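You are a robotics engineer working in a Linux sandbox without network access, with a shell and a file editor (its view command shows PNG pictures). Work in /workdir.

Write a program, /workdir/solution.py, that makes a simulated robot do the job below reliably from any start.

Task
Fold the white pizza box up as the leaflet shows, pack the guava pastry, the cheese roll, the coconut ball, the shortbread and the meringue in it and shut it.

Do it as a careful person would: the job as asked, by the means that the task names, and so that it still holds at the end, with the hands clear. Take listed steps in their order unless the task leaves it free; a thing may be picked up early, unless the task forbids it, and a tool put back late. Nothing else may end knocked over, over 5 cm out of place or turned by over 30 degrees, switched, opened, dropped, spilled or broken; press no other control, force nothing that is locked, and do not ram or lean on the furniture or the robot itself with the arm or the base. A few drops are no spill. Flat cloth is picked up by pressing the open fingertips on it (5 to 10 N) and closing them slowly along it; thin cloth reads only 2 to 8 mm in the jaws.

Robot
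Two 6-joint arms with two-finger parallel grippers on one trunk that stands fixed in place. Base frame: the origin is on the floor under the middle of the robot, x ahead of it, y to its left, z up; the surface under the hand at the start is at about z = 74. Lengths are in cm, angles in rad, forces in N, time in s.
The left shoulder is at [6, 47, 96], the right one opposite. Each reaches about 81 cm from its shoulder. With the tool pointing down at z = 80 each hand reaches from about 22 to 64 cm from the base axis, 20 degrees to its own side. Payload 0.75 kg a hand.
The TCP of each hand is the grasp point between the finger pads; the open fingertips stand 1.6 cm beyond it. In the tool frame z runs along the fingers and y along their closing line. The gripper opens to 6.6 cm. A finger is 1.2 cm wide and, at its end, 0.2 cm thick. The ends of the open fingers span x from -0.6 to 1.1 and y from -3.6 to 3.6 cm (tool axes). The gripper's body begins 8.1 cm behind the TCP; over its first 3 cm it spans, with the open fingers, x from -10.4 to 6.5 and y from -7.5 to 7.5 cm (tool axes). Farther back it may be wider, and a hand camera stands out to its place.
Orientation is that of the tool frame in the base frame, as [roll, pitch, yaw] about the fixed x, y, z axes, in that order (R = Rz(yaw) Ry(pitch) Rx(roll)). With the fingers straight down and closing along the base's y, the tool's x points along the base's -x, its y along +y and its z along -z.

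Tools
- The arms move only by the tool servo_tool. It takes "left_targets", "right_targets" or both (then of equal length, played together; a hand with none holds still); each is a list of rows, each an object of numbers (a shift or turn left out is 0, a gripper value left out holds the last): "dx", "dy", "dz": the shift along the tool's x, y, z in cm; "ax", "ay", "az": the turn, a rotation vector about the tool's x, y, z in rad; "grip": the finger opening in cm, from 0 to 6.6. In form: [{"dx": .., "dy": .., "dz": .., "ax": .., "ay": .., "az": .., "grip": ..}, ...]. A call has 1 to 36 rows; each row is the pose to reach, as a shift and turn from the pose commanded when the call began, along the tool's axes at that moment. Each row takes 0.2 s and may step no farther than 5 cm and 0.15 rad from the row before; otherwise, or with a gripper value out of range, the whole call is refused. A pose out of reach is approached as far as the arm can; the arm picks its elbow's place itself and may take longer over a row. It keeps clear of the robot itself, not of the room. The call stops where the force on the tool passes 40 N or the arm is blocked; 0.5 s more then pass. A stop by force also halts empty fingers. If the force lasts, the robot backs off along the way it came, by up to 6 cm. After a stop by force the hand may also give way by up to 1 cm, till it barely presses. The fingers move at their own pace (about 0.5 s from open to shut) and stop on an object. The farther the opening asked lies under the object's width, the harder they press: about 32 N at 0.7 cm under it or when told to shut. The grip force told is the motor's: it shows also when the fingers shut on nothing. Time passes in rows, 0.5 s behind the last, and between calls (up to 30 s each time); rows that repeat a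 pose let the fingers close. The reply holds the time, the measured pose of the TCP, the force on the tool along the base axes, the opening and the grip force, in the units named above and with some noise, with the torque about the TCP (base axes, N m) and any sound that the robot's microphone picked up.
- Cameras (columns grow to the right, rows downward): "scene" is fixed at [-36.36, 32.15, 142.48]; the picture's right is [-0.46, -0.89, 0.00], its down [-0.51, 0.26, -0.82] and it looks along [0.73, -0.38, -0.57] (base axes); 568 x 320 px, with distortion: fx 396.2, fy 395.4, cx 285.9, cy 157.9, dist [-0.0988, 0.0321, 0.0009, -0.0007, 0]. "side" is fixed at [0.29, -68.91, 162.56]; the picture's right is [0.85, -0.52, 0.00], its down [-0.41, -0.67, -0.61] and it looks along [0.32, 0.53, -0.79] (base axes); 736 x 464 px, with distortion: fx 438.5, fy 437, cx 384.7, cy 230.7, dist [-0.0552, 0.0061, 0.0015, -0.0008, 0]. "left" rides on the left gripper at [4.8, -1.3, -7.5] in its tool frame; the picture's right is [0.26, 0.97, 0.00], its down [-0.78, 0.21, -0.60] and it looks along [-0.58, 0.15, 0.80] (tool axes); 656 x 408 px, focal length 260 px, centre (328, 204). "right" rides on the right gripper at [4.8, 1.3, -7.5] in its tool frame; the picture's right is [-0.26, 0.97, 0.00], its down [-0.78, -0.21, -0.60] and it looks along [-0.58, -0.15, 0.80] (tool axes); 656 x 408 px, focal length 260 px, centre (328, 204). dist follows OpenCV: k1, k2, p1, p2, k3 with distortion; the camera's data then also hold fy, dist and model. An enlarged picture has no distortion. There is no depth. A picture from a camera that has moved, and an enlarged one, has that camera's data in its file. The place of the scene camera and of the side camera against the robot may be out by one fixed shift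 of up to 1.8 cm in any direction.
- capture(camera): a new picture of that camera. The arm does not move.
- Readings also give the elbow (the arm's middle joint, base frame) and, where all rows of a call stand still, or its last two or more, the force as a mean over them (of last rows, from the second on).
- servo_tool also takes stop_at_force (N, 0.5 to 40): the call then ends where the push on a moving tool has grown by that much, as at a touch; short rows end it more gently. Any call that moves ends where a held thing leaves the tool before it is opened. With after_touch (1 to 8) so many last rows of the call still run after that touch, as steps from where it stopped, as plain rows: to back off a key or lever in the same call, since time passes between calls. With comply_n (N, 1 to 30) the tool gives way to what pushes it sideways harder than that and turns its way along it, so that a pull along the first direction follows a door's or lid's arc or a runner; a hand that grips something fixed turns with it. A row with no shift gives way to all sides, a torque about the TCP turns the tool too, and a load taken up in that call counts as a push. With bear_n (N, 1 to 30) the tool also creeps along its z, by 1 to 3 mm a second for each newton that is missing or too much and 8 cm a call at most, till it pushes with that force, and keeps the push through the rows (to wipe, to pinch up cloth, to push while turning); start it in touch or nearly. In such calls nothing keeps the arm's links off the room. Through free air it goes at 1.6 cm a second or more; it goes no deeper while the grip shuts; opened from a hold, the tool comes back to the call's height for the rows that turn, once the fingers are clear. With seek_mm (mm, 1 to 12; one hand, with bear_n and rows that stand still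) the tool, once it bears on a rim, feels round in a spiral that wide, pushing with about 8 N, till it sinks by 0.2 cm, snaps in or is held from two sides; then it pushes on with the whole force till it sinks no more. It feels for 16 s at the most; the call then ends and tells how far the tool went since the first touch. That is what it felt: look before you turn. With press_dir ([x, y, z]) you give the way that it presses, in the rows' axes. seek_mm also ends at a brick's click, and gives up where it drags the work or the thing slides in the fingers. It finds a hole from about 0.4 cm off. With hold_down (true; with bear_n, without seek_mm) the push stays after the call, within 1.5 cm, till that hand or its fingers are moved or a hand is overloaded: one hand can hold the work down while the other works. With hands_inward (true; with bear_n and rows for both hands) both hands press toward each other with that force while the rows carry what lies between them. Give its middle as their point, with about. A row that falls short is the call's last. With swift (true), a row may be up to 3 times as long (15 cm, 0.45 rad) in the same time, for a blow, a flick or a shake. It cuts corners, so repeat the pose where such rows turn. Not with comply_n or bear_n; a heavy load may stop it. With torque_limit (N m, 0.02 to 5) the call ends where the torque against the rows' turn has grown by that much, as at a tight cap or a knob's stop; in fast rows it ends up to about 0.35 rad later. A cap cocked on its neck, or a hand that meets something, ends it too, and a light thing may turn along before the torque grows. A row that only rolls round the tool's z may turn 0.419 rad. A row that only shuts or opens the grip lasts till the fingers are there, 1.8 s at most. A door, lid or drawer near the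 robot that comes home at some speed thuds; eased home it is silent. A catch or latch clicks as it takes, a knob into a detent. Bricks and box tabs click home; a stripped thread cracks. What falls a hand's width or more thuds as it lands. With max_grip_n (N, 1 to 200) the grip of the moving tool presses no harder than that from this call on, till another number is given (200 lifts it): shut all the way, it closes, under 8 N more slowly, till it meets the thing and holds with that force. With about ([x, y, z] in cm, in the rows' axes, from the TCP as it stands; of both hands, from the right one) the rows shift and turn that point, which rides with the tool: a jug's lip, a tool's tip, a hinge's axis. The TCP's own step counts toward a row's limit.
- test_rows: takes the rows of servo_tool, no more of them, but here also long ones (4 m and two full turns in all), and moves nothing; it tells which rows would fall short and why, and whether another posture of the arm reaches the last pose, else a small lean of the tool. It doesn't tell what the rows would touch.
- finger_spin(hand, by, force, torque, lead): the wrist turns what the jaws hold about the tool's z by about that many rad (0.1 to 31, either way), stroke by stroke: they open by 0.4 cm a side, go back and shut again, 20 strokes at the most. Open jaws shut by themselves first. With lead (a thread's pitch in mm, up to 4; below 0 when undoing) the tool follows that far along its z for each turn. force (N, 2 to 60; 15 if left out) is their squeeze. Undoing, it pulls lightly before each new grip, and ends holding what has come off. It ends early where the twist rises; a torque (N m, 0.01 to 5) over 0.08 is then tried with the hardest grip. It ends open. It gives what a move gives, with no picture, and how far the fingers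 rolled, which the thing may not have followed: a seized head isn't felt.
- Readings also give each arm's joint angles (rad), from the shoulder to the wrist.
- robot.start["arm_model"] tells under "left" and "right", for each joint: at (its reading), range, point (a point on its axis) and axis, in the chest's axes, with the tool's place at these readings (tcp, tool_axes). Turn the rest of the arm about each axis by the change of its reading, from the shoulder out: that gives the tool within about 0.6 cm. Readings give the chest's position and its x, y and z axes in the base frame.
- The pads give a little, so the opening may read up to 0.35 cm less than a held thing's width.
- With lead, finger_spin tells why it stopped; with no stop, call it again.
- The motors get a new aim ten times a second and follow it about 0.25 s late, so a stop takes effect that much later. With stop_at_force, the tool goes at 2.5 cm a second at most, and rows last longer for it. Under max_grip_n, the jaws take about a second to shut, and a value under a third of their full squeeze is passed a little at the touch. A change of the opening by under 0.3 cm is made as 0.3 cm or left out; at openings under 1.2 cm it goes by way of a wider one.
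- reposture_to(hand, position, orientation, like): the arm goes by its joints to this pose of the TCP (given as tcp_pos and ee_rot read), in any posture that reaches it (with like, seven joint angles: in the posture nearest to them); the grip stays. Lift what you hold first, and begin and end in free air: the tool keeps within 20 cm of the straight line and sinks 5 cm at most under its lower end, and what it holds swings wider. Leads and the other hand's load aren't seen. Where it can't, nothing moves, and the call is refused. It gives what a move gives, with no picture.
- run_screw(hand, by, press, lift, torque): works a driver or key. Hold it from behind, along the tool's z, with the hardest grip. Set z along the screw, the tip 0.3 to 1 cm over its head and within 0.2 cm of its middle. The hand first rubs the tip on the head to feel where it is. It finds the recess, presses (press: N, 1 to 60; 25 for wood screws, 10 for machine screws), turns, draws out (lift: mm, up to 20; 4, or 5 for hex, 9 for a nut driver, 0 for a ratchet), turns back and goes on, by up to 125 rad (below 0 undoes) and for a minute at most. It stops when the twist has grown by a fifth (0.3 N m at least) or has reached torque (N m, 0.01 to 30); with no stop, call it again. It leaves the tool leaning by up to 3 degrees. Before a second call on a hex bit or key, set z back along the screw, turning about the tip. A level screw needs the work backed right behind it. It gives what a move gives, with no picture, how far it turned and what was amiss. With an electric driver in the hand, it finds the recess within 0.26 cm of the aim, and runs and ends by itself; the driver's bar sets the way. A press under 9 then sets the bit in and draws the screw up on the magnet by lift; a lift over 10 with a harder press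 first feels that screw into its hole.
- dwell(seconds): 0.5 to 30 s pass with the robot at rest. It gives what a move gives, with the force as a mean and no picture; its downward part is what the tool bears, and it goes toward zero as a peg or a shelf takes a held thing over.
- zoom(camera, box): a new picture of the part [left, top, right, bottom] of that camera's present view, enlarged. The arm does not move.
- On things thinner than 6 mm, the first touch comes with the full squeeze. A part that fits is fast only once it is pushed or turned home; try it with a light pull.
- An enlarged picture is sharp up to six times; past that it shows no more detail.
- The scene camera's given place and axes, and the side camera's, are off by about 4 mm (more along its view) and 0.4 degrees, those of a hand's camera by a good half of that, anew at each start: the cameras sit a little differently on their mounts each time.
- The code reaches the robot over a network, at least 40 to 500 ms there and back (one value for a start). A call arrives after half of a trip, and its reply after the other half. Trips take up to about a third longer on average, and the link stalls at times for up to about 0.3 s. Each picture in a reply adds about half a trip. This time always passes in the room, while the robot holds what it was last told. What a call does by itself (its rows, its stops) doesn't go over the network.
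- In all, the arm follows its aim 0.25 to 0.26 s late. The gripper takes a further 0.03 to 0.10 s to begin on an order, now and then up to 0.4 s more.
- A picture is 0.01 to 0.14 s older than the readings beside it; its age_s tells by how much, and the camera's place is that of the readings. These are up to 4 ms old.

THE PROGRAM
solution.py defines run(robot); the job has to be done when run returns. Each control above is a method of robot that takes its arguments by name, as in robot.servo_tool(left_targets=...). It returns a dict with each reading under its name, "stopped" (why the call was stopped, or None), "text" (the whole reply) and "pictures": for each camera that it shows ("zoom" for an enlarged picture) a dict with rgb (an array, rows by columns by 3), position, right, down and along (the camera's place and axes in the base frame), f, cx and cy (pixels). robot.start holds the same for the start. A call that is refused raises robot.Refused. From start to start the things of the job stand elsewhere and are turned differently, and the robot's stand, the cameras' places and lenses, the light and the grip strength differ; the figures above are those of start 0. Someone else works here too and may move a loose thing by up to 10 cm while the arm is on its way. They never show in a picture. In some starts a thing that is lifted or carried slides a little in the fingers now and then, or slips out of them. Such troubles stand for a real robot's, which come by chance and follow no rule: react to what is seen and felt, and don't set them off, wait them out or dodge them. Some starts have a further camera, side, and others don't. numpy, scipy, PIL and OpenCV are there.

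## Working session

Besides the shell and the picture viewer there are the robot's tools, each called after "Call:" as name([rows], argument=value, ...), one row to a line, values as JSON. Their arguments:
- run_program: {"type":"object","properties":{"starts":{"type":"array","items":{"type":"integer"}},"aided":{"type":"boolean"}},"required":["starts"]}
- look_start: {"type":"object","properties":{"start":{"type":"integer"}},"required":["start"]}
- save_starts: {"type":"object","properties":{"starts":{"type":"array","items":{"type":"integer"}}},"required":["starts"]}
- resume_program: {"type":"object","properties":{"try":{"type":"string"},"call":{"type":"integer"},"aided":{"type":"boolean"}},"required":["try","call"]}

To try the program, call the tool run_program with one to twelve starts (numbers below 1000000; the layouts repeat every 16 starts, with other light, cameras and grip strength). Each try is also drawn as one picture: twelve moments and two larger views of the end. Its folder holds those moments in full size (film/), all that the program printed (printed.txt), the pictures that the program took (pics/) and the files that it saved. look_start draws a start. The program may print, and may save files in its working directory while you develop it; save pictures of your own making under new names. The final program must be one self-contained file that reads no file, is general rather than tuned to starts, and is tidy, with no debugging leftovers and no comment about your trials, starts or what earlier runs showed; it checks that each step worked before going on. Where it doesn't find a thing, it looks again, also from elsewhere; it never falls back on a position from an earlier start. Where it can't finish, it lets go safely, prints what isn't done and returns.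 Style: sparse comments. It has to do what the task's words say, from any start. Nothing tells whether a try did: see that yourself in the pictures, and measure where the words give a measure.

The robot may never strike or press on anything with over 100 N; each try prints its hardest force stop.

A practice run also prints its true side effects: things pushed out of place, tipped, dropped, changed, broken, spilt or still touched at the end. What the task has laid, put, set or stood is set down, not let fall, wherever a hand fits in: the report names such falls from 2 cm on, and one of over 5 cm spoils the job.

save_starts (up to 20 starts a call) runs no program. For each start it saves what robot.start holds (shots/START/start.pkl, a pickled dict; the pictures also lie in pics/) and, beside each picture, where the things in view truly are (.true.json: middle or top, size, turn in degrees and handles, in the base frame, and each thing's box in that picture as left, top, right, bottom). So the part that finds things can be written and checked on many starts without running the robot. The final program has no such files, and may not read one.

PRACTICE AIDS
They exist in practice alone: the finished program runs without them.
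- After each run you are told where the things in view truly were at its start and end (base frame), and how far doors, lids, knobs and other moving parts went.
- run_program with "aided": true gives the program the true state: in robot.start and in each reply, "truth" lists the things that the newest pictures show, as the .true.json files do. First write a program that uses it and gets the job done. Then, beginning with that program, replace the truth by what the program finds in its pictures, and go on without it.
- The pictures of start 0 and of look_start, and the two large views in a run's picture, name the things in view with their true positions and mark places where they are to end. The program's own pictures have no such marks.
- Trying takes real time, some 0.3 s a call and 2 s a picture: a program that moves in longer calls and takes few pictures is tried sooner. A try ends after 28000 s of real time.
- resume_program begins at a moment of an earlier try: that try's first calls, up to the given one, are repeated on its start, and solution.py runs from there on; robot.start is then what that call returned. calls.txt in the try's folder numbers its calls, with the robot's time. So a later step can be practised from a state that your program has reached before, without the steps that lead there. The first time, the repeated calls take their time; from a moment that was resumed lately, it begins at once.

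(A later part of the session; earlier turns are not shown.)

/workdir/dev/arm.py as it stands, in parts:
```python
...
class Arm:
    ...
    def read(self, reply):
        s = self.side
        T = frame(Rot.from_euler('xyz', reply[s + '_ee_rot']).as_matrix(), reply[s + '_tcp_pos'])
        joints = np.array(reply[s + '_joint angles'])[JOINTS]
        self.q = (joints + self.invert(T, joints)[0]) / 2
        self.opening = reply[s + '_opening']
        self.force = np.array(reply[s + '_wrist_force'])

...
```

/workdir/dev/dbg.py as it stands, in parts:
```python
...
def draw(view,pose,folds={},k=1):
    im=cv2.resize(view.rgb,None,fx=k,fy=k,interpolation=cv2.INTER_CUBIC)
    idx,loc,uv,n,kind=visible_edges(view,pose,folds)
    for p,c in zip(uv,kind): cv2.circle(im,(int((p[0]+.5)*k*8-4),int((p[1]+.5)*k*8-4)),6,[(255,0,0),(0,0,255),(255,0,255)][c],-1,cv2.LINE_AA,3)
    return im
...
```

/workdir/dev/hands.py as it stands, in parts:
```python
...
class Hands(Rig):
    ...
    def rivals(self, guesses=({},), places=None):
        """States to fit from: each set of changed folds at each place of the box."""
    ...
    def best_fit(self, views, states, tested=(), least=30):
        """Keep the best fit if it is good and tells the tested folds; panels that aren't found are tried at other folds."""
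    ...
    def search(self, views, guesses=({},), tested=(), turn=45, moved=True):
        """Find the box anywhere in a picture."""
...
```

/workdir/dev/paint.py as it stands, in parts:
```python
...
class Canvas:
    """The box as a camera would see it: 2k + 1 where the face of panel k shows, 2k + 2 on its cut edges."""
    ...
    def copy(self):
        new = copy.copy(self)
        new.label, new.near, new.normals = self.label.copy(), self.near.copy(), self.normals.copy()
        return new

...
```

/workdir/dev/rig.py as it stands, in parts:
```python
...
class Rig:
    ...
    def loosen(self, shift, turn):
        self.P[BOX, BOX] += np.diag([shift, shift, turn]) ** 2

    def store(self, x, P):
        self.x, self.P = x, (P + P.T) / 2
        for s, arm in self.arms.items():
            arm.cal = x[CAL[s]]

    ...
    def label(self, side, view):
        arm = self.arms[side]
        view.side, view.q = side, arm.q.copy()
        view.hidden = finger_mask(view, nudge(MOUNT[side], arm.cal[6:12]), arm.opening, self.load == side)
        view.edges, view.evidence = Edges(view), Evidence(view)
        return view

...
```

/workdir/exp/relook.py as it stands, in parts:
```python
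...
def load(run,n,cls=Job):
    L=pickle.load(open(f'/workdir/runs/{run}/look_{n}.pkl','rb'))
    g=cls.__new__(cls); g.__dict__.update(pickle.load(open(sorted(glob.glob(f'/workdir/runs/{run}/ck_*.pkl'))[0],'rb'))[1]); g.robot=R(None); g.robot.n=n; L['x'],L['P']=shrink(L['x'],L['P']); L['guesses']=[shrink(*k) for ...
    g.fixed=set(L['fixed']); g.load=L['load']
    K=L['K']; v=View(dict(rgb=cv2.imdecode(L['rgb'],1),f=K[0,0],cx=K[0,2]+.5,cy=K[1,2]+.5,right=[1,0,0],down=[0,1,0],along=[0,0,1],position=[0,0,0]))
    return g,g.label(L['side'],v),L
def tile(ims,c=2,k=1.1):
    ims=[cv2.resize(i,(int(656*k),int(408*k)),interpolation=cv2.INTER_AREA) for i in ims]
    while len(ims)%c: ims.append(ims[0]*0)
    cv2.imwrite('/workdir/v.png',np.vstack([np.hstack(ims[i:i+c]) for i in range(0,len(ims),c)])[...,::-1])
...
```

```bash
cd /workdir; cat > pr.py <<'E'
"""first-pry statistics per flap"""
import re,sys,glob,collections
tot=collections.defaultdict(list)
for f in sorted(glob.glob(f'runs/{sys.argv[1]}_start*/log.txt')):
    L=open(f).read().split('\n'); out=collections.defaultdict(list)
    for i,l in enumerate(L):
        if l.startswith('close'):
            m=re.findall(r'\(([-0-9. ]+)\)',l); a,b=[list(map(float,k.split())) for k in m[:2]]
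            x,y=(a[0]+b[0])/2,(a[1]+b[1])/2
            name=('wing' if y<-15 else 'side')+('+' if x>0 else '-') if abs(x)>6 else 'flap' if y<0 else 'top' if y>15.3 else 'front'
            up=next(k for k in L[i:] if k.startswith('up'))
            def val(s):
                d=dict(re.findall(r'([a-z+-]+)=([-0-9]+)',s)); return int(d.get(name,0))+(int(d.get('inner',0)) if name=='top' else 0)
            out[name].append(val(up))
    print(f[14:16],' | '.join(f'{n} '+','.join(map(str,v)) for n,v in out.items()))
E
python3 pr.py 052
```

```text
48 side+ 8,24,45 | side- 9,32 | top 15,28,54 | front 16,34 | wing- 26,56 | wing+ 6,16,46 | flap 29,59
49 side+ 23,45 | side- 24,44 | top 17,29 | front 19,32 | wing- 23,53 | wing+ 12,43 | flap 23,55
50 side+ 6,19,32 | side- 0,24,44 | top 16,26,54 | front 10,22,48 | wing- 0,0,0,0,0,12,32 | wing+ 0,0,0,0,0,0,0,0,0,0,0,0,0,0,0,0,0,0,0,0,0,0,0,0,0,6,13,34 | flap 0,24,57
51 side+ 14,31 | side- 25,44 | top 17,25,46 | front 18,32 | wing- 0,0,0,3,20,39 | wing+ 12,39 | flap 9,31
52 side+ 27,53 | side- 0,24,46 | top 15,26,47 | front 17,32 | wing- 27,54 | wing+ 13,42 | flap 33
53 side+ 14,35 | side- 27,52 | top 17,29,50 | front 17,36 | wing- 0,32 | wing+ 16,25,54 | flap 35
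55 side+ 16,38 | side- 25,44 | top 15,28,49 | front 18,31,32,34 | wing- 12,41 | wing+ 13,21,56 | flap 30,56
57 side+ 8,12,34 | side- 24,44 | top 18,24,28,50 | front 16,36 | wing- 34,58 | wing+ 16,46 | flap 34
60 side+ 22,52 | side- 13,34 | top 18,27,51 | front 18,32 | wing- 32,56 | wing+ 13,40 | flap 33
61 side+ 10,33 | side- 23,51 | top 17,29 | front 17,37 | wing- 32 | wing+ 12,40 | flap 31
62 side+ 11,32 | side- 24,45 | top 16,27,48 | front 17,31 | wing- 33 | wing+ 19,45 | flap 34
63 side+ 9,32 | side- 24,45 | top 8,20,32 | front 19,38 | wing- 0,32 | wing+ 0,15,41 | flap 34
```

```bash
cd /workdir; cat > pr2.py <<'E'
import re,sys,glob,collections,numpy as np
rows=[]
for f in sorted(glob.glob(f'runs/{sys.argv[1]}_start*/log.txt')):
    L=open(f).read().split('\n'); last={}; cnt=collections.Counter()
    for i,l in enumerate(L):
        if l.startswith('close'):
            m=[list(map(float,k.split())) for k in re.findall(r'\(([-0-9. ]+)\)',l)]; a,b=m[:2]
            x,y=(a[0]+b[0])/2,(a[1]+b[1])/2
            name=('wing' if y<-15 else 'side')+('+' if x>0 else '-') if abs(x)>6 else 'flap' if y<0 else 'top' if y>15.3 else 'front'
            up=next(k for k in L[i:] if k.startswith('up')); t=L[i+1]
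            def val(s):
                d=dict(re.findall(r'([a-z+-]+)=([-0-9]+)',s)); return int(d.get(name,0))+(int(d.get('inner',0)) if name=='top' else 0)
            if last.get(name,0)<4 and name[:4] in sys.argv[2] and cnt[name]<5:
                k=0 if abs(x)>6 else 1; s=np.sign(x if k==0 else y)
                inn,out=sorted((a,b),key=lambda p:s*p[k])
                print(f[14:16],name,f'in {s*inn[k]:.1f} {inn[2]:.1f} out {s*out[k]:.1f} {out[2]:.1f} F{s*m[3][k]:.0f},{m[3][2]:.0f}',re.search(r'w\S+',l[20:])[0],val(l),'->',re.search(r' w\S+',t)[0],val(t),'rest',val(up))
                cnt[name]+=1
            last[name]=val(up)
E
python3 pr2.py 052 wing | sort -k2,2 -s
```

```text
48 wing+ in 8.7 0.2 out 14.7 0.1 F7,16 w6.00/12 0 ->  w3.99/0 6 rest 6
49 wing+ in 8.4 0.2 out 14.4 -0.1 F7,9 w5.98/10 0 ->  w5.65/11 36 rest 12
50 wing+ in 8.7 0.1 out 14.7 -0.1 F10,13 w6.07/9 0 ->  w4.18/0 0 rest 0
50 wing+ in 8.9 0.1 out 14.7 -0.1 F10,11 w5.83/9 0 ->  w4.08/0 0 rest 0
50 wing+ in 8.2 0.2 out 14.5 -0.1 F8,8 w6.24/7 0 ->  w4.32/0 0 rest 0
50 wing+ in 8.9 0.1 out 14.5 -0.2 F9,10 w5.69/5 0 ->  w3.82/0 0 rest 0
50 wing+ in 8.7 0.2 out 14.7 -0.0 F8,11 w6.00/9 0 ->  w4.22/0 0 rest 0
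51 wing+ in 8.2 -0.0 out 14.2 -0.3 F9,12 w6.00/9 0 ->  w5.67/10 36 rest 12
52 wing+ in 8.6 0.1 out 14.6 -0.1 F11,13 w6.05/10 0 ->  w5.72/9 36 rest 13
53 wing+ in 8.5 0.1 out 14.6 -0.2 F12,12 w6.12/10 0 ->  w5.70/9 42 rest 16
55 wing+ in 8.4 0.2 out 14.5 -0.0 F7,12 w6.16/10 0 ->  w5.81/11 37 rest 13
57 wing+ in 8.6 0.3 out 14.7 0.1 F10,14 w6.06/9 0 ->  w5.66/9 41 rest 16
60 wing+ in 8.8 0.4 out 14.6 0.2 F11,13 w5.90/12 0 ->  w5.60/9 36 rest 13
61 wing+ in 8.7 0.3 out 14.7 0.1 F6,16 w6.03/13 0 ->  w3.25/0 12 rest 12
62 wing+ in 8.7 0.3 out 14.7 0.1 F6,13 w5.94/13 0 ->  w5.48/10 45 rest 19
63 wing+ in 8.8 0.4 out 14.5 0.2 F4,19 w5.78/7 0 ->  w3.80/0 0 rest 0
63 wing+ in 8.8 0.5 out 14.7 0.2 F10,16 w5.95/8 0 ->  w5.55/8 40 rest 15
48 wing- in 8.7 0.2 out 14.8 0.0 F14,26 w6.03/12 0 ->  w3.18/0 26 rest 26
49 wing- in 8.7 0.2 out 14.7 -0.0 F14,26 w6.05/11 0 ->  w3.41/0 23 rest 23
50 wing- in 8.5 0.2 out 14.7 -0.1 F12,32 w6.17/6 0 ->  w3.48/0 0 rest 0
50 wing- in 8.5 0.2 out 14.6 0.1 F17,32 w6.14/10 0 ->  w3.38/0 0 rest 0
50 wing- in 8.4 0.2 out 14.6 0.1 F15,32 w6.24/9 0 ->  w3.55/0 0 rest 0
50 wing- in 8.4 0.2 out 14.6 0.1 F17,34 w6.19/9 0 ->  w3.55/0 0 rest 0
50 wing- in 8.5 0.2 out 14.6 0.2 F15,30 w6.07/9 0 ->  w3.29/0 0 rest 0
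51 wing- in 8.6 0.1 out 14.7 -0.1 F13,26 w6.06/9 0 ->  w3.39/0 0 rest 0
51 wing- in 8.8 0.1 out 14.7 -0.1 F13,24 w5.97/10 0 ->  w3.36/0 0 rest 0
51 wing- in 8.7 0.1 out 14.7 -0.0 F13,28 w6.00/10 0 ->  w3.39/0 0 rest 0
51 wing- in 8.8 0.1 out 14.6 -0.1 F12,26 w5.88/10 0 ->  w3.12/0 3 rest 3
51 wing- in 8.6 0.1 out 14.7 -0.1 F14,28 w6.06/8 4 ->  w3.36/0 20 rest 20
52 wing- in 8.5 0.1 out 14.7 -0.1 F12,28 w6.19/10 0 ->  w3.42/0 29 rest 27
53 wing- in 8.8 0.1 out 14.7 -0.0 F10,26 w5.90/10 0 ->  w3.30/0 0 rest 0
53 wing- in 8.7 0.1 out 14.7 -0.0 F13,25 w5.95/9 0 ->  w4.75/9 69 rest 32
55 wing- in 8.7 0.2 out 14.6 0.0 F14,28 w5.88/7 0 ->  w3.17/0 12 rest 12
57 wing- in 8.6 0.3 out 14.7 0.0 F12,25 w6.10/9 0 ->  w4.78/9 70 rest 34
60 wing- in 8.5 0.4 out 14.6 0.1 F15,29 w6.17/10 0 ->  w3.35/0 32 rest 32
61 wing- in 8.4 0.3 out 14.6 0.1 F15,29 w6.18/10 0 ->  w3.39/0 32 rest 32
62 wing- in 8.4 0.2 out 14.6 -0.0 F16,35 w6.18/9 0 ->  w4.83/9 71 rest 33
63 wing- in 8.6 0.4 out 14.6 0.2 F2,5 w6.00/9 0 ->  w6.60/0 0 rest 0
63 wing- in 8.9 0.4 out 14.6 0.1 F13,30 w5.67/5 0 ->  w4.70/8 68 rest 32
```

```bash
cd /workdir; cat > pk.py <<'E'
import re,sys
run=sys.argv[1]; on=False; a,b=(int(sys.argv[2]),int(sys.argv[3])) if len(sys.argv)>2 else (0,9999); out=[]; n=0
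for l in open(f'runs/{run}/log.txt'):
    if l.startswith('DONE rais') and 'lid' in l[:22]: on=True; continue
    if l.startswith('DONE pack'): break
    m=re.search(r'#(\d+)',l); n=int(m[1]) if m else n
    if not on or not a<=n<=b: continue
    s=l.strip()
    if s.startswith('plan'): out.append('\n'+re.sub(r"[(),']",'',s.split(' #')[0][5:])+f' #{n}:')
    elif s.startswith('spot'): out.append(s[5]+'['+' '.join(re.findall(r'([a-z]{3}\*?) \(',s))+']')
    elif s.startswith(('taken','carried','down')): out.append(s[:4]+re.search(r' w([0-9.-]+)',s)[1]+(' STOP' if 'stopped' in s else '')+(' '+s.split('heard')[1][:20] if 'heard' in s else ''))
    elif s.startswith(('ok','NO')): out.append(' '.join(s.split()[:5]).replace(f'#{n} ','')+(re.search(r'off\([^)]*\)',s)[0][3:] if 'off' in s else ''))
    else: out.append(s[:60])
print(' '.join(out))
E
python3 pk.py 052_start48 0 720; python3 pk.py 052_start53
```

```text
l[coc gua] l[] l[sho coc gua che mer] 
cheese roll left 0 435 1 [25.9 -6.4] #461: l[che] l[che] take2.49 carr2.49 ok l n130 s0.72(-0.2 -0.6 -1.3) down2.49 l[che*] 
shortbread left 10 290 286 [37.  -6.5] #476: l[sho gua mer] l[sho mer] take5.13 carr5.13 NO l n144 s0.53(-0.3 -0.6 -1.3) NO l n144 s0.53(-0.3 -0.6 -1.3) NO l n74 s0.33(7.1 -41.0 11.1) carr5.13 NO l n127 s0.48(-0.0 -0.7 -1.7) NO l n126 s0.48(-0.0 -0.7 -1.7) NO l n70 s0.32(8.1 -42.3 11.9) carr5.13 NO l n88 s0.31(-1.1 -0.2 -1.8) NO l n67 s0.46(-1.1 -1.3 -2.1) NO l n109 s0.13(3.0 -10.3 -8.0) carr5.13 NO l n65 s0.19(0.9 -1.1 -1.6) NO l n95 s0.41(1.1 -2.2 -1.4) NO l n57 s0.34(8.6 -39.1 19.2) down5.13 ok r n341 s0.85(-0.4 -0.4 -0.8) l[sho coc mer] 
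guava pastry left 0 438 61 [32.6 -5.5] #502: l[gua] l[gua] take4.17 carr4.17 ok l n54 s0.56(-0.1 -0.5 -0.8) TROUBLE packing the pastries: OutOfReach('left hand: [33.  - down4.17 NO r n62 s0.24(12.8 -7.0 64.3) NO r n84 s0.40(26.3 -0.9 39.9) ok r n130 s0.83(-0.2 -1.0 -1.2) l[mer] l[mer] l[] l[sho mer] l[] l[sho mer] r[mer] r[sho mer] r[] r[] r[] l[] l[sho mer] l[sho mer] l[sho mer] l[] l[mer] r[sho che*] r[sho mer] r[mer] r[] r[che*] l[mer] l[mer] l[] l[che* mer] l[] l[che* mer] r[mer] r[che* sho mer] r[] r[] r[] 
shortbread left 0 350 -11 [32.3  0.5] #598: l[sho] l[sho] take5.13 carr5.13 ok l n81 s0.76(0.3 -0.7 -1.2) down5.13 l[sho* mer] l[mer] l[mer] l[] l[mer] l[] l[mer] r[sho* mer] r[che mer] r[] r[] r[] l[] l[mer] l[mer] l[mer] l[] l[mer] r[sho* che] r[mer] r[mer] r[] r[sho* che] l[mer] l[sho* mer] l[] l[sho* che mer] l[] l[sho* che mer] r[sho* mer] r[che mer] r[] r[] r[] 
cheese roll left 0 351 -11 [34.3  8.3] #685: l[che*] l[mer] l[mer] l[] l[mer] l[] l[mer] r[sho* mer] r[che mer] r[] r[] r[] l[] l[mer] l[mer] l[mer]
l[coc gua che] l[coc] l[sho coc gua che mer] 
cheese roll left 0 105 90 [26.5 -9.7] #409: l[che gua] l[che] take2.35 carr2.35 ok l n51 s0.66(0.1 -0.5 -0.2) down2.35 l[che*] 
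shortbread left 10 280 285 [ 33.3 -10.7] #424: l[coc sho] l[coc sho] take5.10 carr5.10 NO l n154 s0.41(0.4 -0.5 -0.3) NO l n154 s0.41(0.4 -0.5 -0.3) NO l n92 s0.25(20.1 -36.1 -17.1) carr5.10 NO l n159 s0.42(0.4 -0.5 -0.4) NO l n159 s0.42(0.4 -0.5 -0.4) NO l n71 s0.28(7.2 -38.2 16.3) carr5.10 NO l n139 s0.42(0.4 -0.5 -0.6) NO l n139 s0.42(0.4 -0.5 -0.6) NO l n66 s0.30(6.0 -34.4 19.0) carr5.10 NO l n134 s0.39(0.4 -0.5 -0.6) NO l n134 s0.39(0.4 -0.5 -0.6) NO l n69 s0.35(5.5 -32.5 20.2) down5.10 ok r n364 s0.96(0.1 -0.3 -0.1) l[sho coc gua mer] 
guava pastry left 10 285 270 [ 32.6 -10.5] #450: l[coc gua mer] l[coc gua] take4.22 carr4.22 NO l n115 s0.39(0.3 -0.4 -0.6) NO l n114 s0.39(0.3 -0.4 -0.6) NO l n82 s0.26(4.1 -30.2 18.8) carr4.22 NO l n120 s0.38(0.4 -0.4 -0.7) NO l n120 s0.37(0.4 -0.4 -0.7) NO l n85 s0.24(3.9 -29.9 19.0) carr4.22 NO l n106 s0.43(0.3 -0.4 -0.5) NO l n107 s0.43(0.3 -0.4 -0.5) NO l n65 s0.13(9.6 -27.1 -6.4) carr4.22 NO l n87 s0.37(0.4 -0.4 -0.8) NO l n87 s0.37(0.4 -0.4 -0.8) NO l n58 s0.13(10.6 -20.4 -6.1) down4.22 ok r n365 s0.96(0.1 -0.2 -0.2) l[gua coc] 
meringue left 10 270 270 [ 32.7 -10.4] #476: l[mer] l[mer] take4.03 carr4.03 NO l n108 s0.35(0.0 -0.4 -0.1) NO l n115 s0.37(0.4 -0.4 -0.9) NO l n64 s0.14(9.3 -27.3 -4.3) carr4.03 NO l n162 s0.38(0.4 -0.4 -0.7) NO l n165 s0.38(0.4 -0.4 -0.7) NO l n79 s0.18(3.8 -29.4 19.0) carr4.03 NO l n128 s0.38(0.4 -0.4 -0.8) NO l n128 s0.38(0.4 -0.4 -0.8) NO l n65 s0.15(9.3 -27.6 -5.0) carr4.03 NO l n85 s0.37(0.4 -0.3 -0.7) ok l n112 s0.59(0.4 -0.7 -0.3) down4.03 l[mer*] 
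coconut ball left 31 280 285 [ 32.2 -18.6] #497: l[coc] l[coc] take3.70 carr3.70 ok l n167 s0.82(0.2 -0.5 -0.1) down3.70 l[] 
shortbread right 10 410 330 [ 38.3 -18.4] #512: r[sho] r[sho] 
guava pastry left 25 285 300 [ 38.3 -12.8] #517: l[gua] l[gua] take4.22 carr4.22 NO l n39 s0.34(0.3 -0.5 -0.4) NO l n39 s0.34(0.3 -0.5 -0.4) NO l n58 s0.57(27.1 -10.6 18.9) carr4.22 NO l n39 s0.37(0.3 -0.5 -0.6) NO l n38 s0.37(0.3 -0.5 -0.6) NO l n63 s0.56(27.1 -11.6 19.1) carr4.22 ok l n39 s0.82(0.3 -0.4 -0.6) down4.22 l[] 
shortbread right 18 100 209 [ 25.8 -19. ] #537: r[sho] r[sho] take5.10 carr5.10 NO r n21 s0.72(-0.0 -0.4 -0.7) NO r n21 s0.72(-0.0 -0.4 -0.7) NO r n7 s0.12(-15.3 -21.4 10.6) carr5.10 NO r n24 s0.65(0.0 -0.4 -0.4) NO r n23 s0.65(0.0 -0.4 -0.4) NO r n6 s0.07(-13.9 -19.6 10.2) carr5.10 ok r n41 s0.73(0.1 -0.2 -0.3) down5.10 r[] ok r n332 s0.95(0.1 -0.4 0.3) r[coc* gua* mer*] ok r n303 s0.93(0.3 -0.2 -0.2) r[coc* sho* che* gua* mer*]
```

```bash
cd /workdir; cat exp/relook.py; sed -n 1,135p dev/rig.py; ls runs/052_start53/look_4[3-9]* | tr '\n' ' '
```

```text
import sys; sys.path[:0]=['/workdir/dev']
import dbg,util,time,pickle,glob,re
from tracing import *
from job import *
dbg.LOG=sys.stdout
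class R:
    def __init__(s,st): s.start=st; s.n=0
CK={}
def load(run,n,cls=Job):
    L=pickle.load(open(f'/workdir/runs/{run}/look_{n}.pkl','rb'))
    g=cls.__new__(cls); g.__dict__.update(pickle.load(open(sorted(glob.glob(f'/workdir/runs/{run}/ck_*.pkl'))[0],'rb'))[1]); g.robot=R(None); g.robot.n=n; L['x'],L['P']=shrink(L['x'],L['P']); L['guesses']=[shrink(*k) for k in L['guesses']]; g.store(L['x'],L['P']); a=g.arms[L['side']]; a.q=L['q']; a.opening=L['w']; g.reply={'truth':L['truth']}
    g.fixed=set(L['fixed']); g.load=L['load']
    K=L['K']; v=View(dict(rgb=cv2.imdecode(L['rgb'],1),f=K[0,0],cx=K[0,2]+.5,cy=K[1,2]+.5,right=[1,0,0],down=[0,1,0],along=[0,0,1],position=[0,0,0]))
    return g,g.label(L['side'],v),L
def tile(ims,c=2,k=1.1):
    ims=[cv2.resize(i,(int(656*k),int(408*k)),interpolation=cv2.INTER_AREA) for i in ims]
    while len(ims)%c: ims.append(ims[0]*0)
    cv2.imwrite('/workdir/v.png',np.vstack([np.hstack(ims[i:i+c]) for i in range(0,len(ims),c)])[...,::-1])
if __name__=='__main__':
    import os; os.chdir('/tmp'); ims=[]
    for a in sys.argv[1:]:
        run,n=a.split('@'); g,v,L=load(run if '_' in run else '051_start'+run,int(n),traced(Job)); t=time.time()
        g.best_fit(L['side'],v,L['guesses']); print(round(time.time()-t,1),g.seen[1]['missing'])
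        ims+=[v.rgb,draw(v,g.seen[1]['pose'],g.seen[1]['folds'],2)]
    tile(ims)
from paint import *
import re
import time

FOLDS = [n for n in PANELS if n != 'base']
CAL = {'right': slice(0, 15), 'left': slice(15, 30)}
BOX, FOLD = slice(30, 33), slice(33, 33 + len(FOLDS))


def sample(img, uv):
    uv = uv.astype(np.float32)
    return cv2.remap(img, uv[..., 0], uv[..., 1], cv2.INTER_LINEAR, borderMode=cv2.BORDER_REPLICATE)


def finger_edges(opening):
    rows = []
    a, b = np.array([0.8, opening / 2 + 0.015, 1.6]), np.array([-0.21, opening / 2 + 0.015, 1.6])
    for s in (1, -1):
        for p, d, u in ((a, b - a, np.linspace(0.25, 0.75, 6)),
                        (b, [-1.747, 0.471, -5], np.linspace(0.08, 0.85, 14)),
                        (a + [0, 0.15, 0], [0.989, 2.234, -5], np.linspace(0.08, 0.6, 12))):
            rows.append(np.c_[p + np.outer(u, d), np.tile(d, (len(u), 1))] * [1, s, 1, 1, s, 1])
    return np.vstack(rows)


def finger_mask(view, mount, opening, loaded=False):
    mask = np.zeros((view.h, view.w), np.uint8)
    if loaded:
        uv = view.project(mount, [(x, y * opening / 2, z) for x in (-3, 3.6) for y in (-1, 1) for z in (-0.8, 2)])
        cv2.fillConvexPoly(mask, cv2.convexHull(uv.astype(np.int32)), 1)
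    for s in (1, -1):
        pts = [(x, s * (opening / 2 + y), z) for z, xs, ys in
               ((1.6, (-0.21, 0.8), (0, 0.2)), (-3.0, (-1.85, 1.75), (0.4, 2.3)),
                (-5.0, (-2.7, 2.5), (0.6, 3.1)), (-7.5, (-2.7, 2.0), (0.6, 3.1)))
               for x in xs for y in ys]
        uv = np.clip(view.project(mount, pts), -3000, 3000)
        cv2.fillConvexPoly(mask, cv2.convexHull(uv.astype(np.int32)), 1)
    return cv2.dilate(mask, np.ones((7, 7), np.uint8))


class Edges:
    """Edge strengths of a picture along given normals."""

    def __init__(self, view):
        rgb = cv2.GaussianBlur(view.rgb.astype(np.float32), (0, 0), 0.7)
        white = rgb.min(2)
        top = np.percentile(white, 98)
        self.view = view
        self.white = (white / top).astype(np.float32)
        dark = (rgb.max(2) < 0.3 * top).astype(np.uint8)
        dark = cv2.morphologyEx(dark, cv2.MORPH_OPEN, np.ones((7, 7), np.uint8))
        self.hidden = np.float32(view.hidden | cv2.dilate(dark, np.ones((3, 3), np.uint8)))

    def profile(self, uv, n, kind, reach):
        s = np.arange(-reach - 2, reach + 2.01, 0.5)
        pts = uv[:, None] + s[None, :, None] * n[:, None]
        w = sample(self.white, pts)
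        inner, outer = w[:, 2:-6], w[:, 6:-2]
        g = (inner - outer) / np.maximum(np.maximum(inner, outer), 0.4)
        g = np.where(kind[:, None] == 0, g, abs(g) * 2)
        seen = (sample(self.hidden, pts[:, 4:-4]) < 0.1) & self.view.inside(pts[:, 4:-4])
        return s[4:-4], np.where(seen & (w[:, :-8] > 0.3), np.minimum(g, 0.35) + 0.05 * g, 0)

    def match(self, uv, n, kind, reach):
        s, g = self.profile(uv, n, kind, reach)
        k = np.clip((g * np.exp(-0.5 * (s / reach) ** 2)).argmax(1), 1, len(s) - 2)
        r = np.arange(len(k))
        wide = sample(self.white, uv[:, None] + (s[k][:, None] + np.arange(-2.5, 2.6, 0.5))[..., None] * n[:, None])
        slope = wide[:, :-1] - wide[:, 1:]
        slope = np.maximum(slope * np.sign(slope[:, 3:7].sum(1))[:, None], 0) ** 2 + 1e-9
        off = s[k] + slope @ np.arange(-2.25, 2.3, 0.5) / slope.sum(1)
        return off, g[r, k] > 0.08


class Rig:
    def __init__(self, robot):
        self.robot = robot
        self.arms = {s: Arm(s, robot.start) for s in CAL}
        self.x = np.zeros(FOLD.stop)
        arm = [0.02, 0.01, 0.01, 0.06, 0.06, 0.06] + [0.2] * 3 + [0.004] * 3
        self.P = np.diag(np.square(arm + [0.01, 0.01, 0.3] + arm + [1.0, 1.0, 0.3] + [1.5, 1.5, 0.05] + [0.1] * len(FOLDS)))
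        self.reply = robot.start
        self.load = None
        self.clicks = 0
        self.mounted = set()

    def box(self, x=None):
        bx, by, turn = (self.x if x is None else x)[BOX]
        return frame(rv([0, 0, turn]), [bx, by, TABLE])

    @property
    def folds(self):
        return dict(zip(FOLDS, self.x[FOLD]))

    def expect(self, name, angle, spread):
        i = FOLD.start + FOLDS.index(name)
        self.x[i] = angle
        self.P[i, :] = self.P[:, i] = 0
        self.P[i, i] = spread ** 2

    def loosen(self, shift, turn):
        self.P[BOX, BOX] += np.diag([shift, shift, turn]) ** 2

    def store(self, x, P):
        self.x, self.P = x, (P + P.T) / 2
        for s, arm in self.arms.items():
            arm.cal = x[CAL[s]]

    def eye(self, view, x):
        return inv(self.box(x)) @ self.arms[view.side].camera(x[CAL[view.side]], view.q)

    def camera(self, view):
        return self.box() @ self.eye(view, self.x)

    def shot(self, side):
        view, arm = View(self.robot.capture(camera=side)['pictures'][side]), self.arms[side]
        if side not in self.mounted and arm.opening > 6 and self.fit_mount(side, view):
            self.mounted.add(side)
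        return self.label(side, view)

    def label(self, side, view):
        arm = self.arms[side]
        view.side, view.q = side, arm.q.copy()
        view.hidden = finger_mask(view, nudge(MOUNT[side], arm.cal[6:12]), arm.opening, self.load == side)
        view.edges, view.evidence = Edges(view), Evidence(view)
        return view

    def fit_mount(self, side, view):
        arm, part = self.arms[side], slice(CAL[side].start + 6, CAL[side].start + 12)
        E = finger_edges(arm.opening)
        value = cv2.GaussianBlur(view.rgb.astype(np.float32).max(2), (0, 0), 0.6)
        d, prior = self.x[part].copy(), np.linalg.inv(self.P[part, part])
        for reach in (16, 8, 4, 3):
            def pixels(d, pts=E[:, :3]):
                return view.project(nudge(MOUNT[side], d), pts)
runs/052_start53/look_434.pkl runs/052_start53/look_436.pkl runs/052_start53/look_438.pkl runs/052_start53/look_440.pkl runs/052_start53/look_447.pkl runs/052_start53/look_460.pkl runs/052_start53/look_462.pkl runs/052_start53/look_464.pkl runs/052_start53/look_466.pkl runs/052_start53/look_47.pkl runs/052_start53/look_473.pkl runs/052_start53/look_486.pkl runs/052_start53/look_488.pkl runs/052_start53/look_490.pkl runs/052_start53/look_492.pkl 
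```

```bash
cd /workdir; sed -n 158,211p dev/rig.py; cat dev/paint.py
```

```text
        return True

    def fit(self, views, guess, P, reaches):
        """Fit the box to pictures, from a guess; gives the new state, its covariance and how well it matches."""
        k, eyes = 6 * len(views), [self.eye(v, self.x) for v in views]
        m = k + len(FOLDS)

        def offsets(x):
            return np.concatenate([gap(e, self.eye(v, x)) for e, v in zip(eyes, views)])

        def unpack(y, i):
            return nudge(eyes[i], y[6 * i:6 * i + 6]), dict(zip(FOLDS, guess[FOLD] + y[k:]))

        G = np.zeros((m, len(self.x)))
        G[k:, FOLD] = np.eye(len(FOLDS))
        for i in np.r_[CAL[views[0].side], BOX]:
            G[:k, i] = offsets(self.x + 1e-5 * (np.arange(len(self.x)) == i)) / 1e-5
        S = G @ P @ G.T + np.diag(([0.04] * 3 + [0.0015] * 3) * len(views) + [0.3] * len(FOLDS)) ** 2
        prior, y = np.linalg.inv(S), np.r_[offsets(guess), np.zeros(len(FOLDS))]
        free = [j for j in range(k, m) if S[j, j] > 0.5]

        def measure(i, view, reach):
            index, local, uv, n, kind = visible_edges(view, *unpack(y, i))
            if len(index) < 10:
                return np.zeros((0, m + 2))
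            off, found = view.edges.match(uv, n, kind, reach)

            def misfit(y):
                pose, folds = unpack(y, i)
                return ((view.project(pose, place_samples(panel_frames(folds), index, local)) - uv) * n).sum(1) - off

            e, J = misfit(y), np.zeros((len(uv), m))
            for j in [*range(6 * i, 6 * i + 6), *free]:
                J[:, j] = (misfit(y + 1e-4 * np.eye(m)[j]) - e) / 1e-4
            return np.c_[e, found * np.where(kind == 0, 0.3, 0.15), J]

        for reach in reaches:
            rows = np.vstack([measure(i, view, reach) for i, view in enumerate(views)])
            if not len(rows):
                return None
            e, trust, J = rows[:, 0], rows[:, 1], rows[:, 2:]
            scale, step = max(0.7, reach / 4), np.zeros(m)
            for _ in range(5):
                w = trust / (1 + ((e + J @ step) / scale) ** 2) ** 2 / scale ** 2
                H = J.T @ (J * w[:, None]) + prior
                step = -np.linalg.solve(H, J.T @ (w * e) + prior @ y)
            y, e = y + step, e + J @ step
        gain, surprise, folds = P @ G.T @ prior, y @ prior @ y, unpack(y, 0)[1]
        poses = [unpack(y, i)[0] for i in range(len(views))]
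        scores, shares, missing = zip(*(v.evidence.weigh(Canvas(v).add(pose, folds)) for v, pose in zip(views, poses)))
        return dict(x=np.r_[self.x[:FOLD.start], guess[FOLD]] + gain @ y, P=P - gain @ (S - np.linalg.inv(H)) @ gain.T, before=P,
                    score=sum(scores) - 3 * surprise, share=np.mean(shares), missing=sum(missing, []), surprise=surprise,
                    count=((trust > 0) & (abs(e) < 1.5)).sum(), poses=poses, folds=folds)

from arm import *

NAMES = list(PANELS)


def cut_edges(name):
    """The sides of a panel's outline that are not creases, as pairs of ends."""
    a = np.array(PANELS[name][3])
    ends = np.stack([a, np.roll(a, -1, 0)], 1)
    creases = [v for n, v in PANELS.items() if v[0] and name in (n, v[0])]
    return ends[[all(abs((e - point) @ way).max() > 0.12 for _, point, way, _ in creases) for e in ends]]


CUTS = {name: cut_edges(name) for name in PANELS}


def in_front(P):
    """The part of a polygon that lies before the camera."""
    if P[:, 2].min() >= 1:
        return P
    out = []
    for a, b in zip(P, np.roll(P, -1, 0)):
        out += [a] * int(a[2] >= 1)
        if (a[2] >= 1) != (b[2] >= 1):
            out.append(a + (b - a) * (1 - a[2]) / (b[2] - a[2]))
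    return np.array(out).reshape(-1, 3)


class Canvas:
    """The box as a camera would see it: 2k + 1 where the face of panel k shows, 2k + 2 on its cut edges."""

    def __init__(self, view):
        self.K, self.back = view.K, np.linalg.inv(view.K)
        self.label, self.near = (np.zeros((view.h, view.w), kind) for kind in (np.uint8, np.float32))
        self.normals = np.zeros((2 * len(PANELS) + 1, 3))

    def copy(self):
        new = copy.copy(self)
        new.label, new.near, new.normals = self.label.copy(), self.near.copy(), self.normals.copy()
        return new

    def add(self, pose, folds, names=NAMES):
        F, to_eye = panel_frames(folds), inv(pose)
        for name in names:
            self.panel(name, to_eye @ F[name])
        return self

    def panel(self, name, T):
        k = 2 * NAMES.index(name) + 1
        eye = -T[:3, 3] @ T[:3, :3]
        half = T[:3, 2] * np.copysign(THICK / 2, eye[2])
        flat = np.array(PANELS[name][3]) @ T[:3, :2].T + T[:3, 3]
        solid = np.vstack([in_front(flat + half), in_front(flat - half)])
        self.normals[k] = half / (THICK / 2)
        if len(solid) < 3:
            return
        uv = (solid / solid[:, 2:]) @ self.K[:2].T
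        low = np.maximum(np.floor(uv.min(0)), 0).astype(int)
        high = np.minimum(np.ceil(uv.max(0)) + 1, self.label.shape[::-1]).astype(int)
        if (high <= low).any():
            return
        patch = np.zeros((high - low)[::-1], np.uint8)
        cv2.fillConvexPoly(patch, cv2.convexHull(np.round(8 * (uv - low)).astype(np.int32)), k, shift=3)
        for a, b in CUTS[name]:
            if (b - a)[0] * (eye[1] - a[1]) < (b - a)[1] * (eye[0] - a[0]):
                A, B = np.array([a, b]) @ T[:3, :2].T + T[:3, 3]
                P = in_front(np.array([A + half, B + half, B - half, A - half]))
                if len(P):
                    cv2.fillConvexPoly(patch, np.round(8 * ((P / P[:, 2:]) @ self.K[:2].T - low)).astype(np.int32), k + 1, shift=3)
        nearest, farthest = 1 / solid[:, 2].min(), 1 / solid[:, 2].max()
        near = np.full(patch.shape, nearest, np.float32)
        if abs(eye[2]) > 0.3:
            a, b, c = half @ self.back / (half @ (T[:3, 3] + half))
            near = np.add.outer(np.float32(b * np.arange(low[1], high[1]) + c), np.float32(a * np.arange(low[0], high[0])))
            np.clip(near, farthest, nearest, out=near)
        box = np.s_[low[1]:high[1], low[0]:high[0]]
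        shows = (patch > 0) & (near > self.near[box])
        np.copyto(self.label[box], patch, where=shows)
        np.copyto(self.near[box], near, where=shows)


def balanced(view, blur=1.0):
    """The picture scaled so that the white card reads 1 in each colour."""
    rgb = cv2.GaussianBlur(view.rgb.astype(np.float32), (0, 0), blur)
    low = rgb.min(2)
    bright = (low > np.percentile(low, 90)) & (low < 250)
    return rgb / np.maximum(np.median(rgb[bright], 0) if bright.sum() > 500 else np.full(3, 255, np.float32), 60)


def ramp(x, low, high):
    return np.clip((x - low) / (high - low), 0, 1)


class Evidence:
    """What a picture says for and against a painted box, by its colours and its sharp edges."""

    def __init__(self, view):
        self.shape = view.hidden.shape
        rgb = balanced(view, 0.8)
        r, g, b = np.moveaxis(rgb, 2, 0)
        shown = 1 - np.float32(view.hidden)
        lit = ramp(rgb.max(2), 0.1, 0.25)
        teal, brown = ramp((g - r) / (g + 0.05), 0.08, 0.2), ramp((r - b) / (r + 0.05), 0.15, 0.3)
        card = ramp(rgb.min(2), 0.25, 0.4) * (1 - teal) * (1 - brown)
        self.face = np.float32(shown * (0.3 * card - lit * np.maximum(teal, 0.5 * brown)))
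        self.cut = np.float32(shown * lit * (2 * brown - teal))
        dx, dy = (np.int16(cv2.Sobel(np.log(r + 0.15), cv2.CV_32F, *k) * 350) for k in ((1, 0), (0, 1)))
        beside = cv2.dilate(card, np.ones((5, 5), np.uint8)) * shown
        edge = np.float32((cv2.Canny(dx, dy, 45, 70, L2gradient=True) > 0) * ramp(np.hypot(dx, dy, dtype=float), 45, 200) * beside)
        self.spots = np.flatnonzero(edge > 0.05)
        self.weights = edge.ravel()[self.spots]
        self.shown = np.float32(shown * cv2.dilate(lit, np.ones((3, 3), np.uint8)))
        self.lack = self.shown * (1 - np.minimum(1, 2.5 * spread(edge)))

    def weigh(self, canvas):
        """A score, the share of the painted edges that the picture bears out, and the panels that it doesn't."""
        label, n = canvas.label, canvas.normals
        sharp = 0.25 * ramp(1 - n @ n.T, 0.1, 0.7)
        sharp[::2] = sharp[:, ::2] = 0.5
        sharp[0, 1::2] = sharp[1::2, 0] = 1
        sharp[0, ::2] = sharp[::2, 0] = 0.25
        border = np.zeros(self.shape, np.uint8)
        border[:-1, :-1] = (label[:-1, :-1] != label[1:, :-1]) | (label[:-1, :-1] != label[:-1, 1:])
        at, flat = np.flatnonzero(border.view(bool)), label.ravel()
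        pair = np.array([flat[at], np.where(flat[at + 1] != flat[at], flat[at + 1], flat[at + self.shape[1]])])
        lack, due = (sharp[pair[0], pair[1]] * m.ravel()[at] for m in (self.lack, self.shown))
        met = np.minimum(1, spread(np.float32(border)).ravel()[self.spots])
        faces = label & 1
        area = cv2.sumElems(cv2.copyTo(self.face, faces))[0] + cv2.sumElems(cv2.copyTo(self.cut, label * (1 - faces)))[0]
        score = self.weights @ (met - 0.5 * (1 - met) * faces.ravel()[self.spots]) - lack.sum() + 0.1 * area
        excess = np.bincount((pair.ravel() + 1) // 2, np.tile(lack - 0.35 * due, 2), len(NAMES) + 1)[2:]
        return score, 1 - lack.sum() / max(1.0, due.sum()), [NAMES[i + 1] for i in np.argsort(-excess) if excess[i] > 12]


def spread(edges):
    return cv2.GaussianBlur(edges, (7, 7), 1.5) * 3.8
```

```bash
cd /workdir; python3 - <<'E'
import sys; sys.path[:0]=['exp']
from relook import *
ims=[]
for run,n in (('052_start53',434),('052_start53',460),('052_start53',527),('052_start48',486)):
    try: g,v,L=load(run,n)
    except Exception as e: print(run,n,e); continue
    g.best_fit([v],g.rivals()); f=g.seen[1]; print(n,f['share'],f['missing'],{k:round(a) for k,a in f['folds'].items()})
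    im=draw(v,f['poses'][0],f['folds'],1); im[v.hidden>0]=im[v.hidden>0]*[1,.6,.6]; ims.append(im)
tile(ims)
E
```

```text
434 0.20483708417252866 ['side-', 'front', 'wing-', 'lid', 'bear-', 'top', 'side+', 'back'] {'front': 90, 'top': 85, 'inner': 95, 'back': 26, 'lid': 3, 'flap': 72, 'side+': 90, 'fear+': 90, 'bear+': 90, 'wing+': 93, 'side-': 90, 'fear-': 90, 'bear-': 87, 'wing-': 92}
460 0.20950977101655865 ['bear-', 'bear+', 'front', 'wing-', 'lid', 'top'] {'front': 90, 'top': 85, 'inner': 95, 'back': 26, 'lid': 1, 'flap': 72, 'side+': 90, 'fear+': 90, 'bear+': 91, 'wing+': 92, 'side-': 90, 'fear-': 90, 'bear-': 87, 'wing-': 92}
052_start53 527 [Errno 2] No such file or directory: '/workdir/runs/052_start53/look_527.pkl'
486 0.35329198115579985 ['front', 'bear+', 'top', 'wing+'] {'front': 90, 'top': 85, 'inner': 95, 'back': 27, 'lid': 0, 'flap': 85, 'side+': 90, 'fear+': 90, 'bear+': 90, 'wing+': 73, 'side-': 90, 'fear-': 90, 'bear-': 90, 'wing-': 91}
```

View /workdir/v.png

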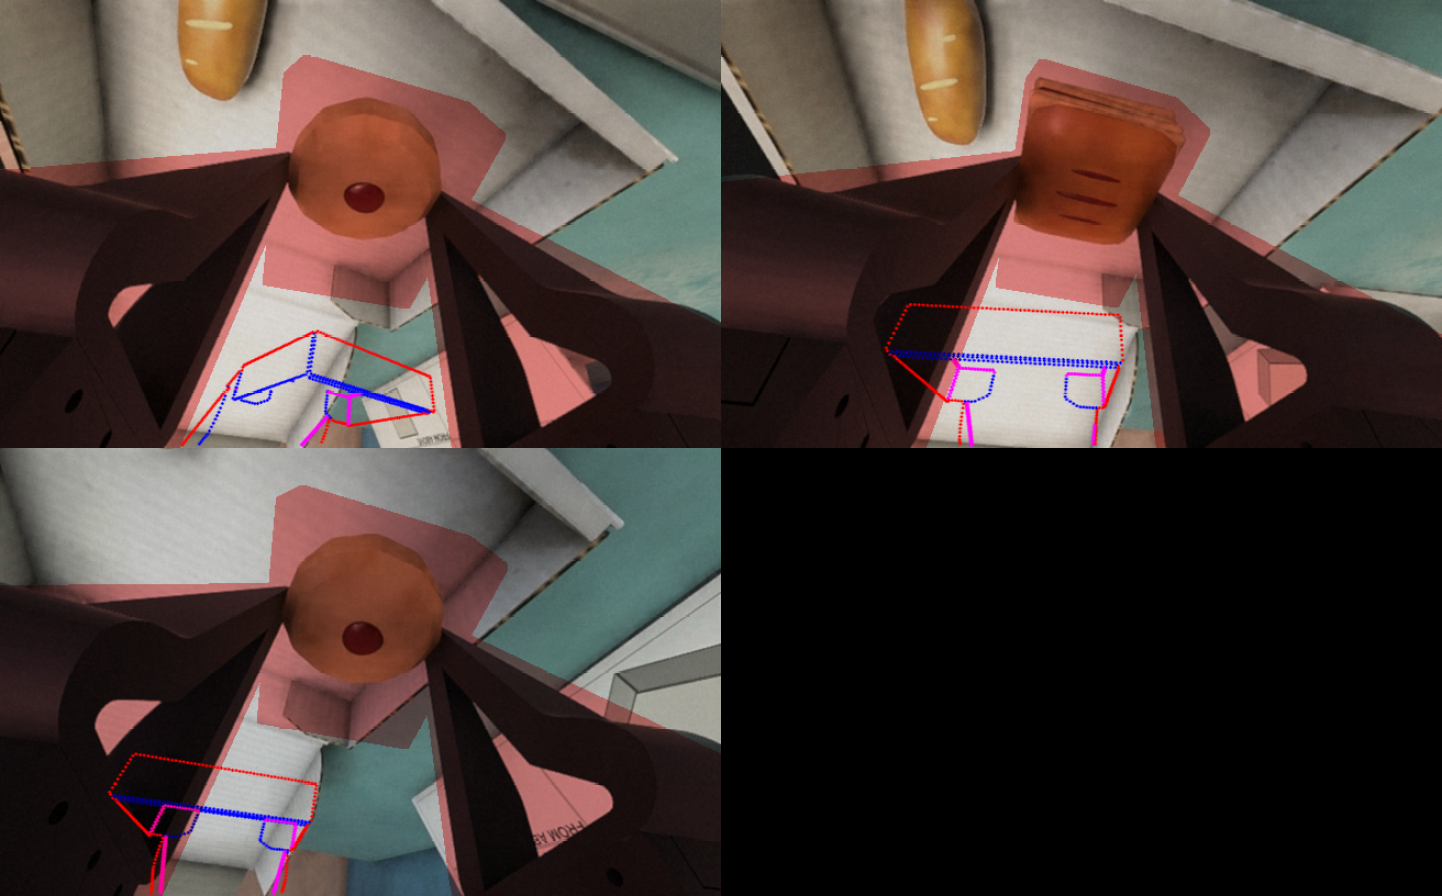

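```bash
cd /workdir; cat >> exp/relook.py <<'E'
def load2(run,n,cls=Job):
    """the look n, from the state at the checkpoint before it"""
    g,v,L=load(run,n,cls)
    k=max(int(re.search(r'ck_(\d+)',f)[1]) for f in glob.glob(f'/workdir/runs/{run}/ck_*.pkl') if int(re.search(r'ck_(\d+)',f)[1])<n)
    d=pickle.load(open(f'/workdir/runs/{run}/ck_{k}.pkl','rb'))[1]; g.store(d['x'],d['P'])
    for key in ('packed','loose'): setattr(g,key,d[key])
    return g,g.label(L['side'],v),L
def painted(v,f,i=-1):
    c=Canvas(v).add(f['poses'][i],f['folds']); lab=c.label; b=np.zeros(lab.shape,bool); b[:-1,:-1]=(lab[:-1,:-1]!=lab[1:,:-1])|(lab[:-1,:-1]!=lab[:-1,1:])
    im=v.rgb.copy(); lack=v.evidence.lack; im.reshape(-1,3)[v.evidence.spots]=(255,255,0); im[b&(v.evidence.shown>0.3)]=(0,255,0); im[b&(lack>0.5)]=(255,0,0); return im
E
python3 - <<'E'
import sys; sys.path[:0]=['exp']
from relook import *
ims=[]
for run,n in (('052_start53',434),('052_start53',460),('052_start53',486),('052_start48',486)):
    g,v,L=load2(run,n); g.loosen(.5,.015)
    g.best_fit([v],g.rivals()); f=g.seen[1]; print(n,f['share'],f['missing'],{k:round(a) for k,a in f['folds'].items()},g.x[BOX],g.x[15:30])
    ims.append(painted(v,f))
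tile(ims)
E
```

```text
434 0.4186224719552897 ['front', 'top', 'side-', 'fear+', 'inner'] {'front': 90, 'top': 85, 'inner': 95, 'back': 25, 'lid': 2, 'flap': 72, 'side+': 90, 'fear+': 90, 'bear+': 90, 'wing+': 93, 'side-': 90, 'fear-': 90, 'bear-': 87, 'wing-': 92} [ 31.88 -14.24  -0.  ] [ 0.01  0.    0.01 -0.01  0.06 -0.06  0.29 -0.1  -0.   -0.    0.   -0.    1.75 -0.81  0.2 ]
460 0.3803637619447148 ['front', 'top', 'side-', 'inner', 'fear+'] {'front': 90, 'top': 85, 'inner': 95, 'back': 26, 'lid': 0, 'flap': 72, 'side+': 90, 'fear+': 90, 'bear+': 91, 'wing+': 92, 'side-': 90, 'fear-': 90, 'bear-': 87, 'wing-': 92} [ 31.93 -14.01  -0.  ] [ 0.01  0.    0.01 -0.01  0.06 -0.06  0.29 -0.1  -0.   -0.    0.   -0.    1.73 -0.82  0.2 ]
486 0.3682791752035094 ['side-', 'front', 'inner', 'top', 'fear+'] {'front': 90, 'top': 85, 'inner': 95, 'back': 26, 'lid': 1, 'flap': 71, 'side+': 90, 'fear+': 90, 'bear+': 92, 'wing+': 92, 'side-': 90, 'fear-': 90, 'bear-': 86, 'wing-': 92} [ 31.94 -13.94  -0.  ] [ 0.01  0.    0.01 -0.01  0.06 -0.06  0.29 -0.1  -0.   -0.    0.   -0.    1.71 -0.82  0.2 ]
486 0.5328231386670697 ['top', 'front', 'fear+'] {'front': 90, 'top': 85, 'inner': 95, 'back': 25, 'lid': 1, 'flap': 84, 'side+': 90, 'fear+': 90, 'bear+': 90, 'wing+': 72, 'side-': 90, 'fear-': 90, 'bear-': 90, 'wing-': 91} [ 32.15 -10.09   0.01] [ 0.01 -0.   -0.01  0.05 -0.07  0.04 -0.07  0.1  -0.04  0.   -0.   -0.   -0.5   0.43  0.19]
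```

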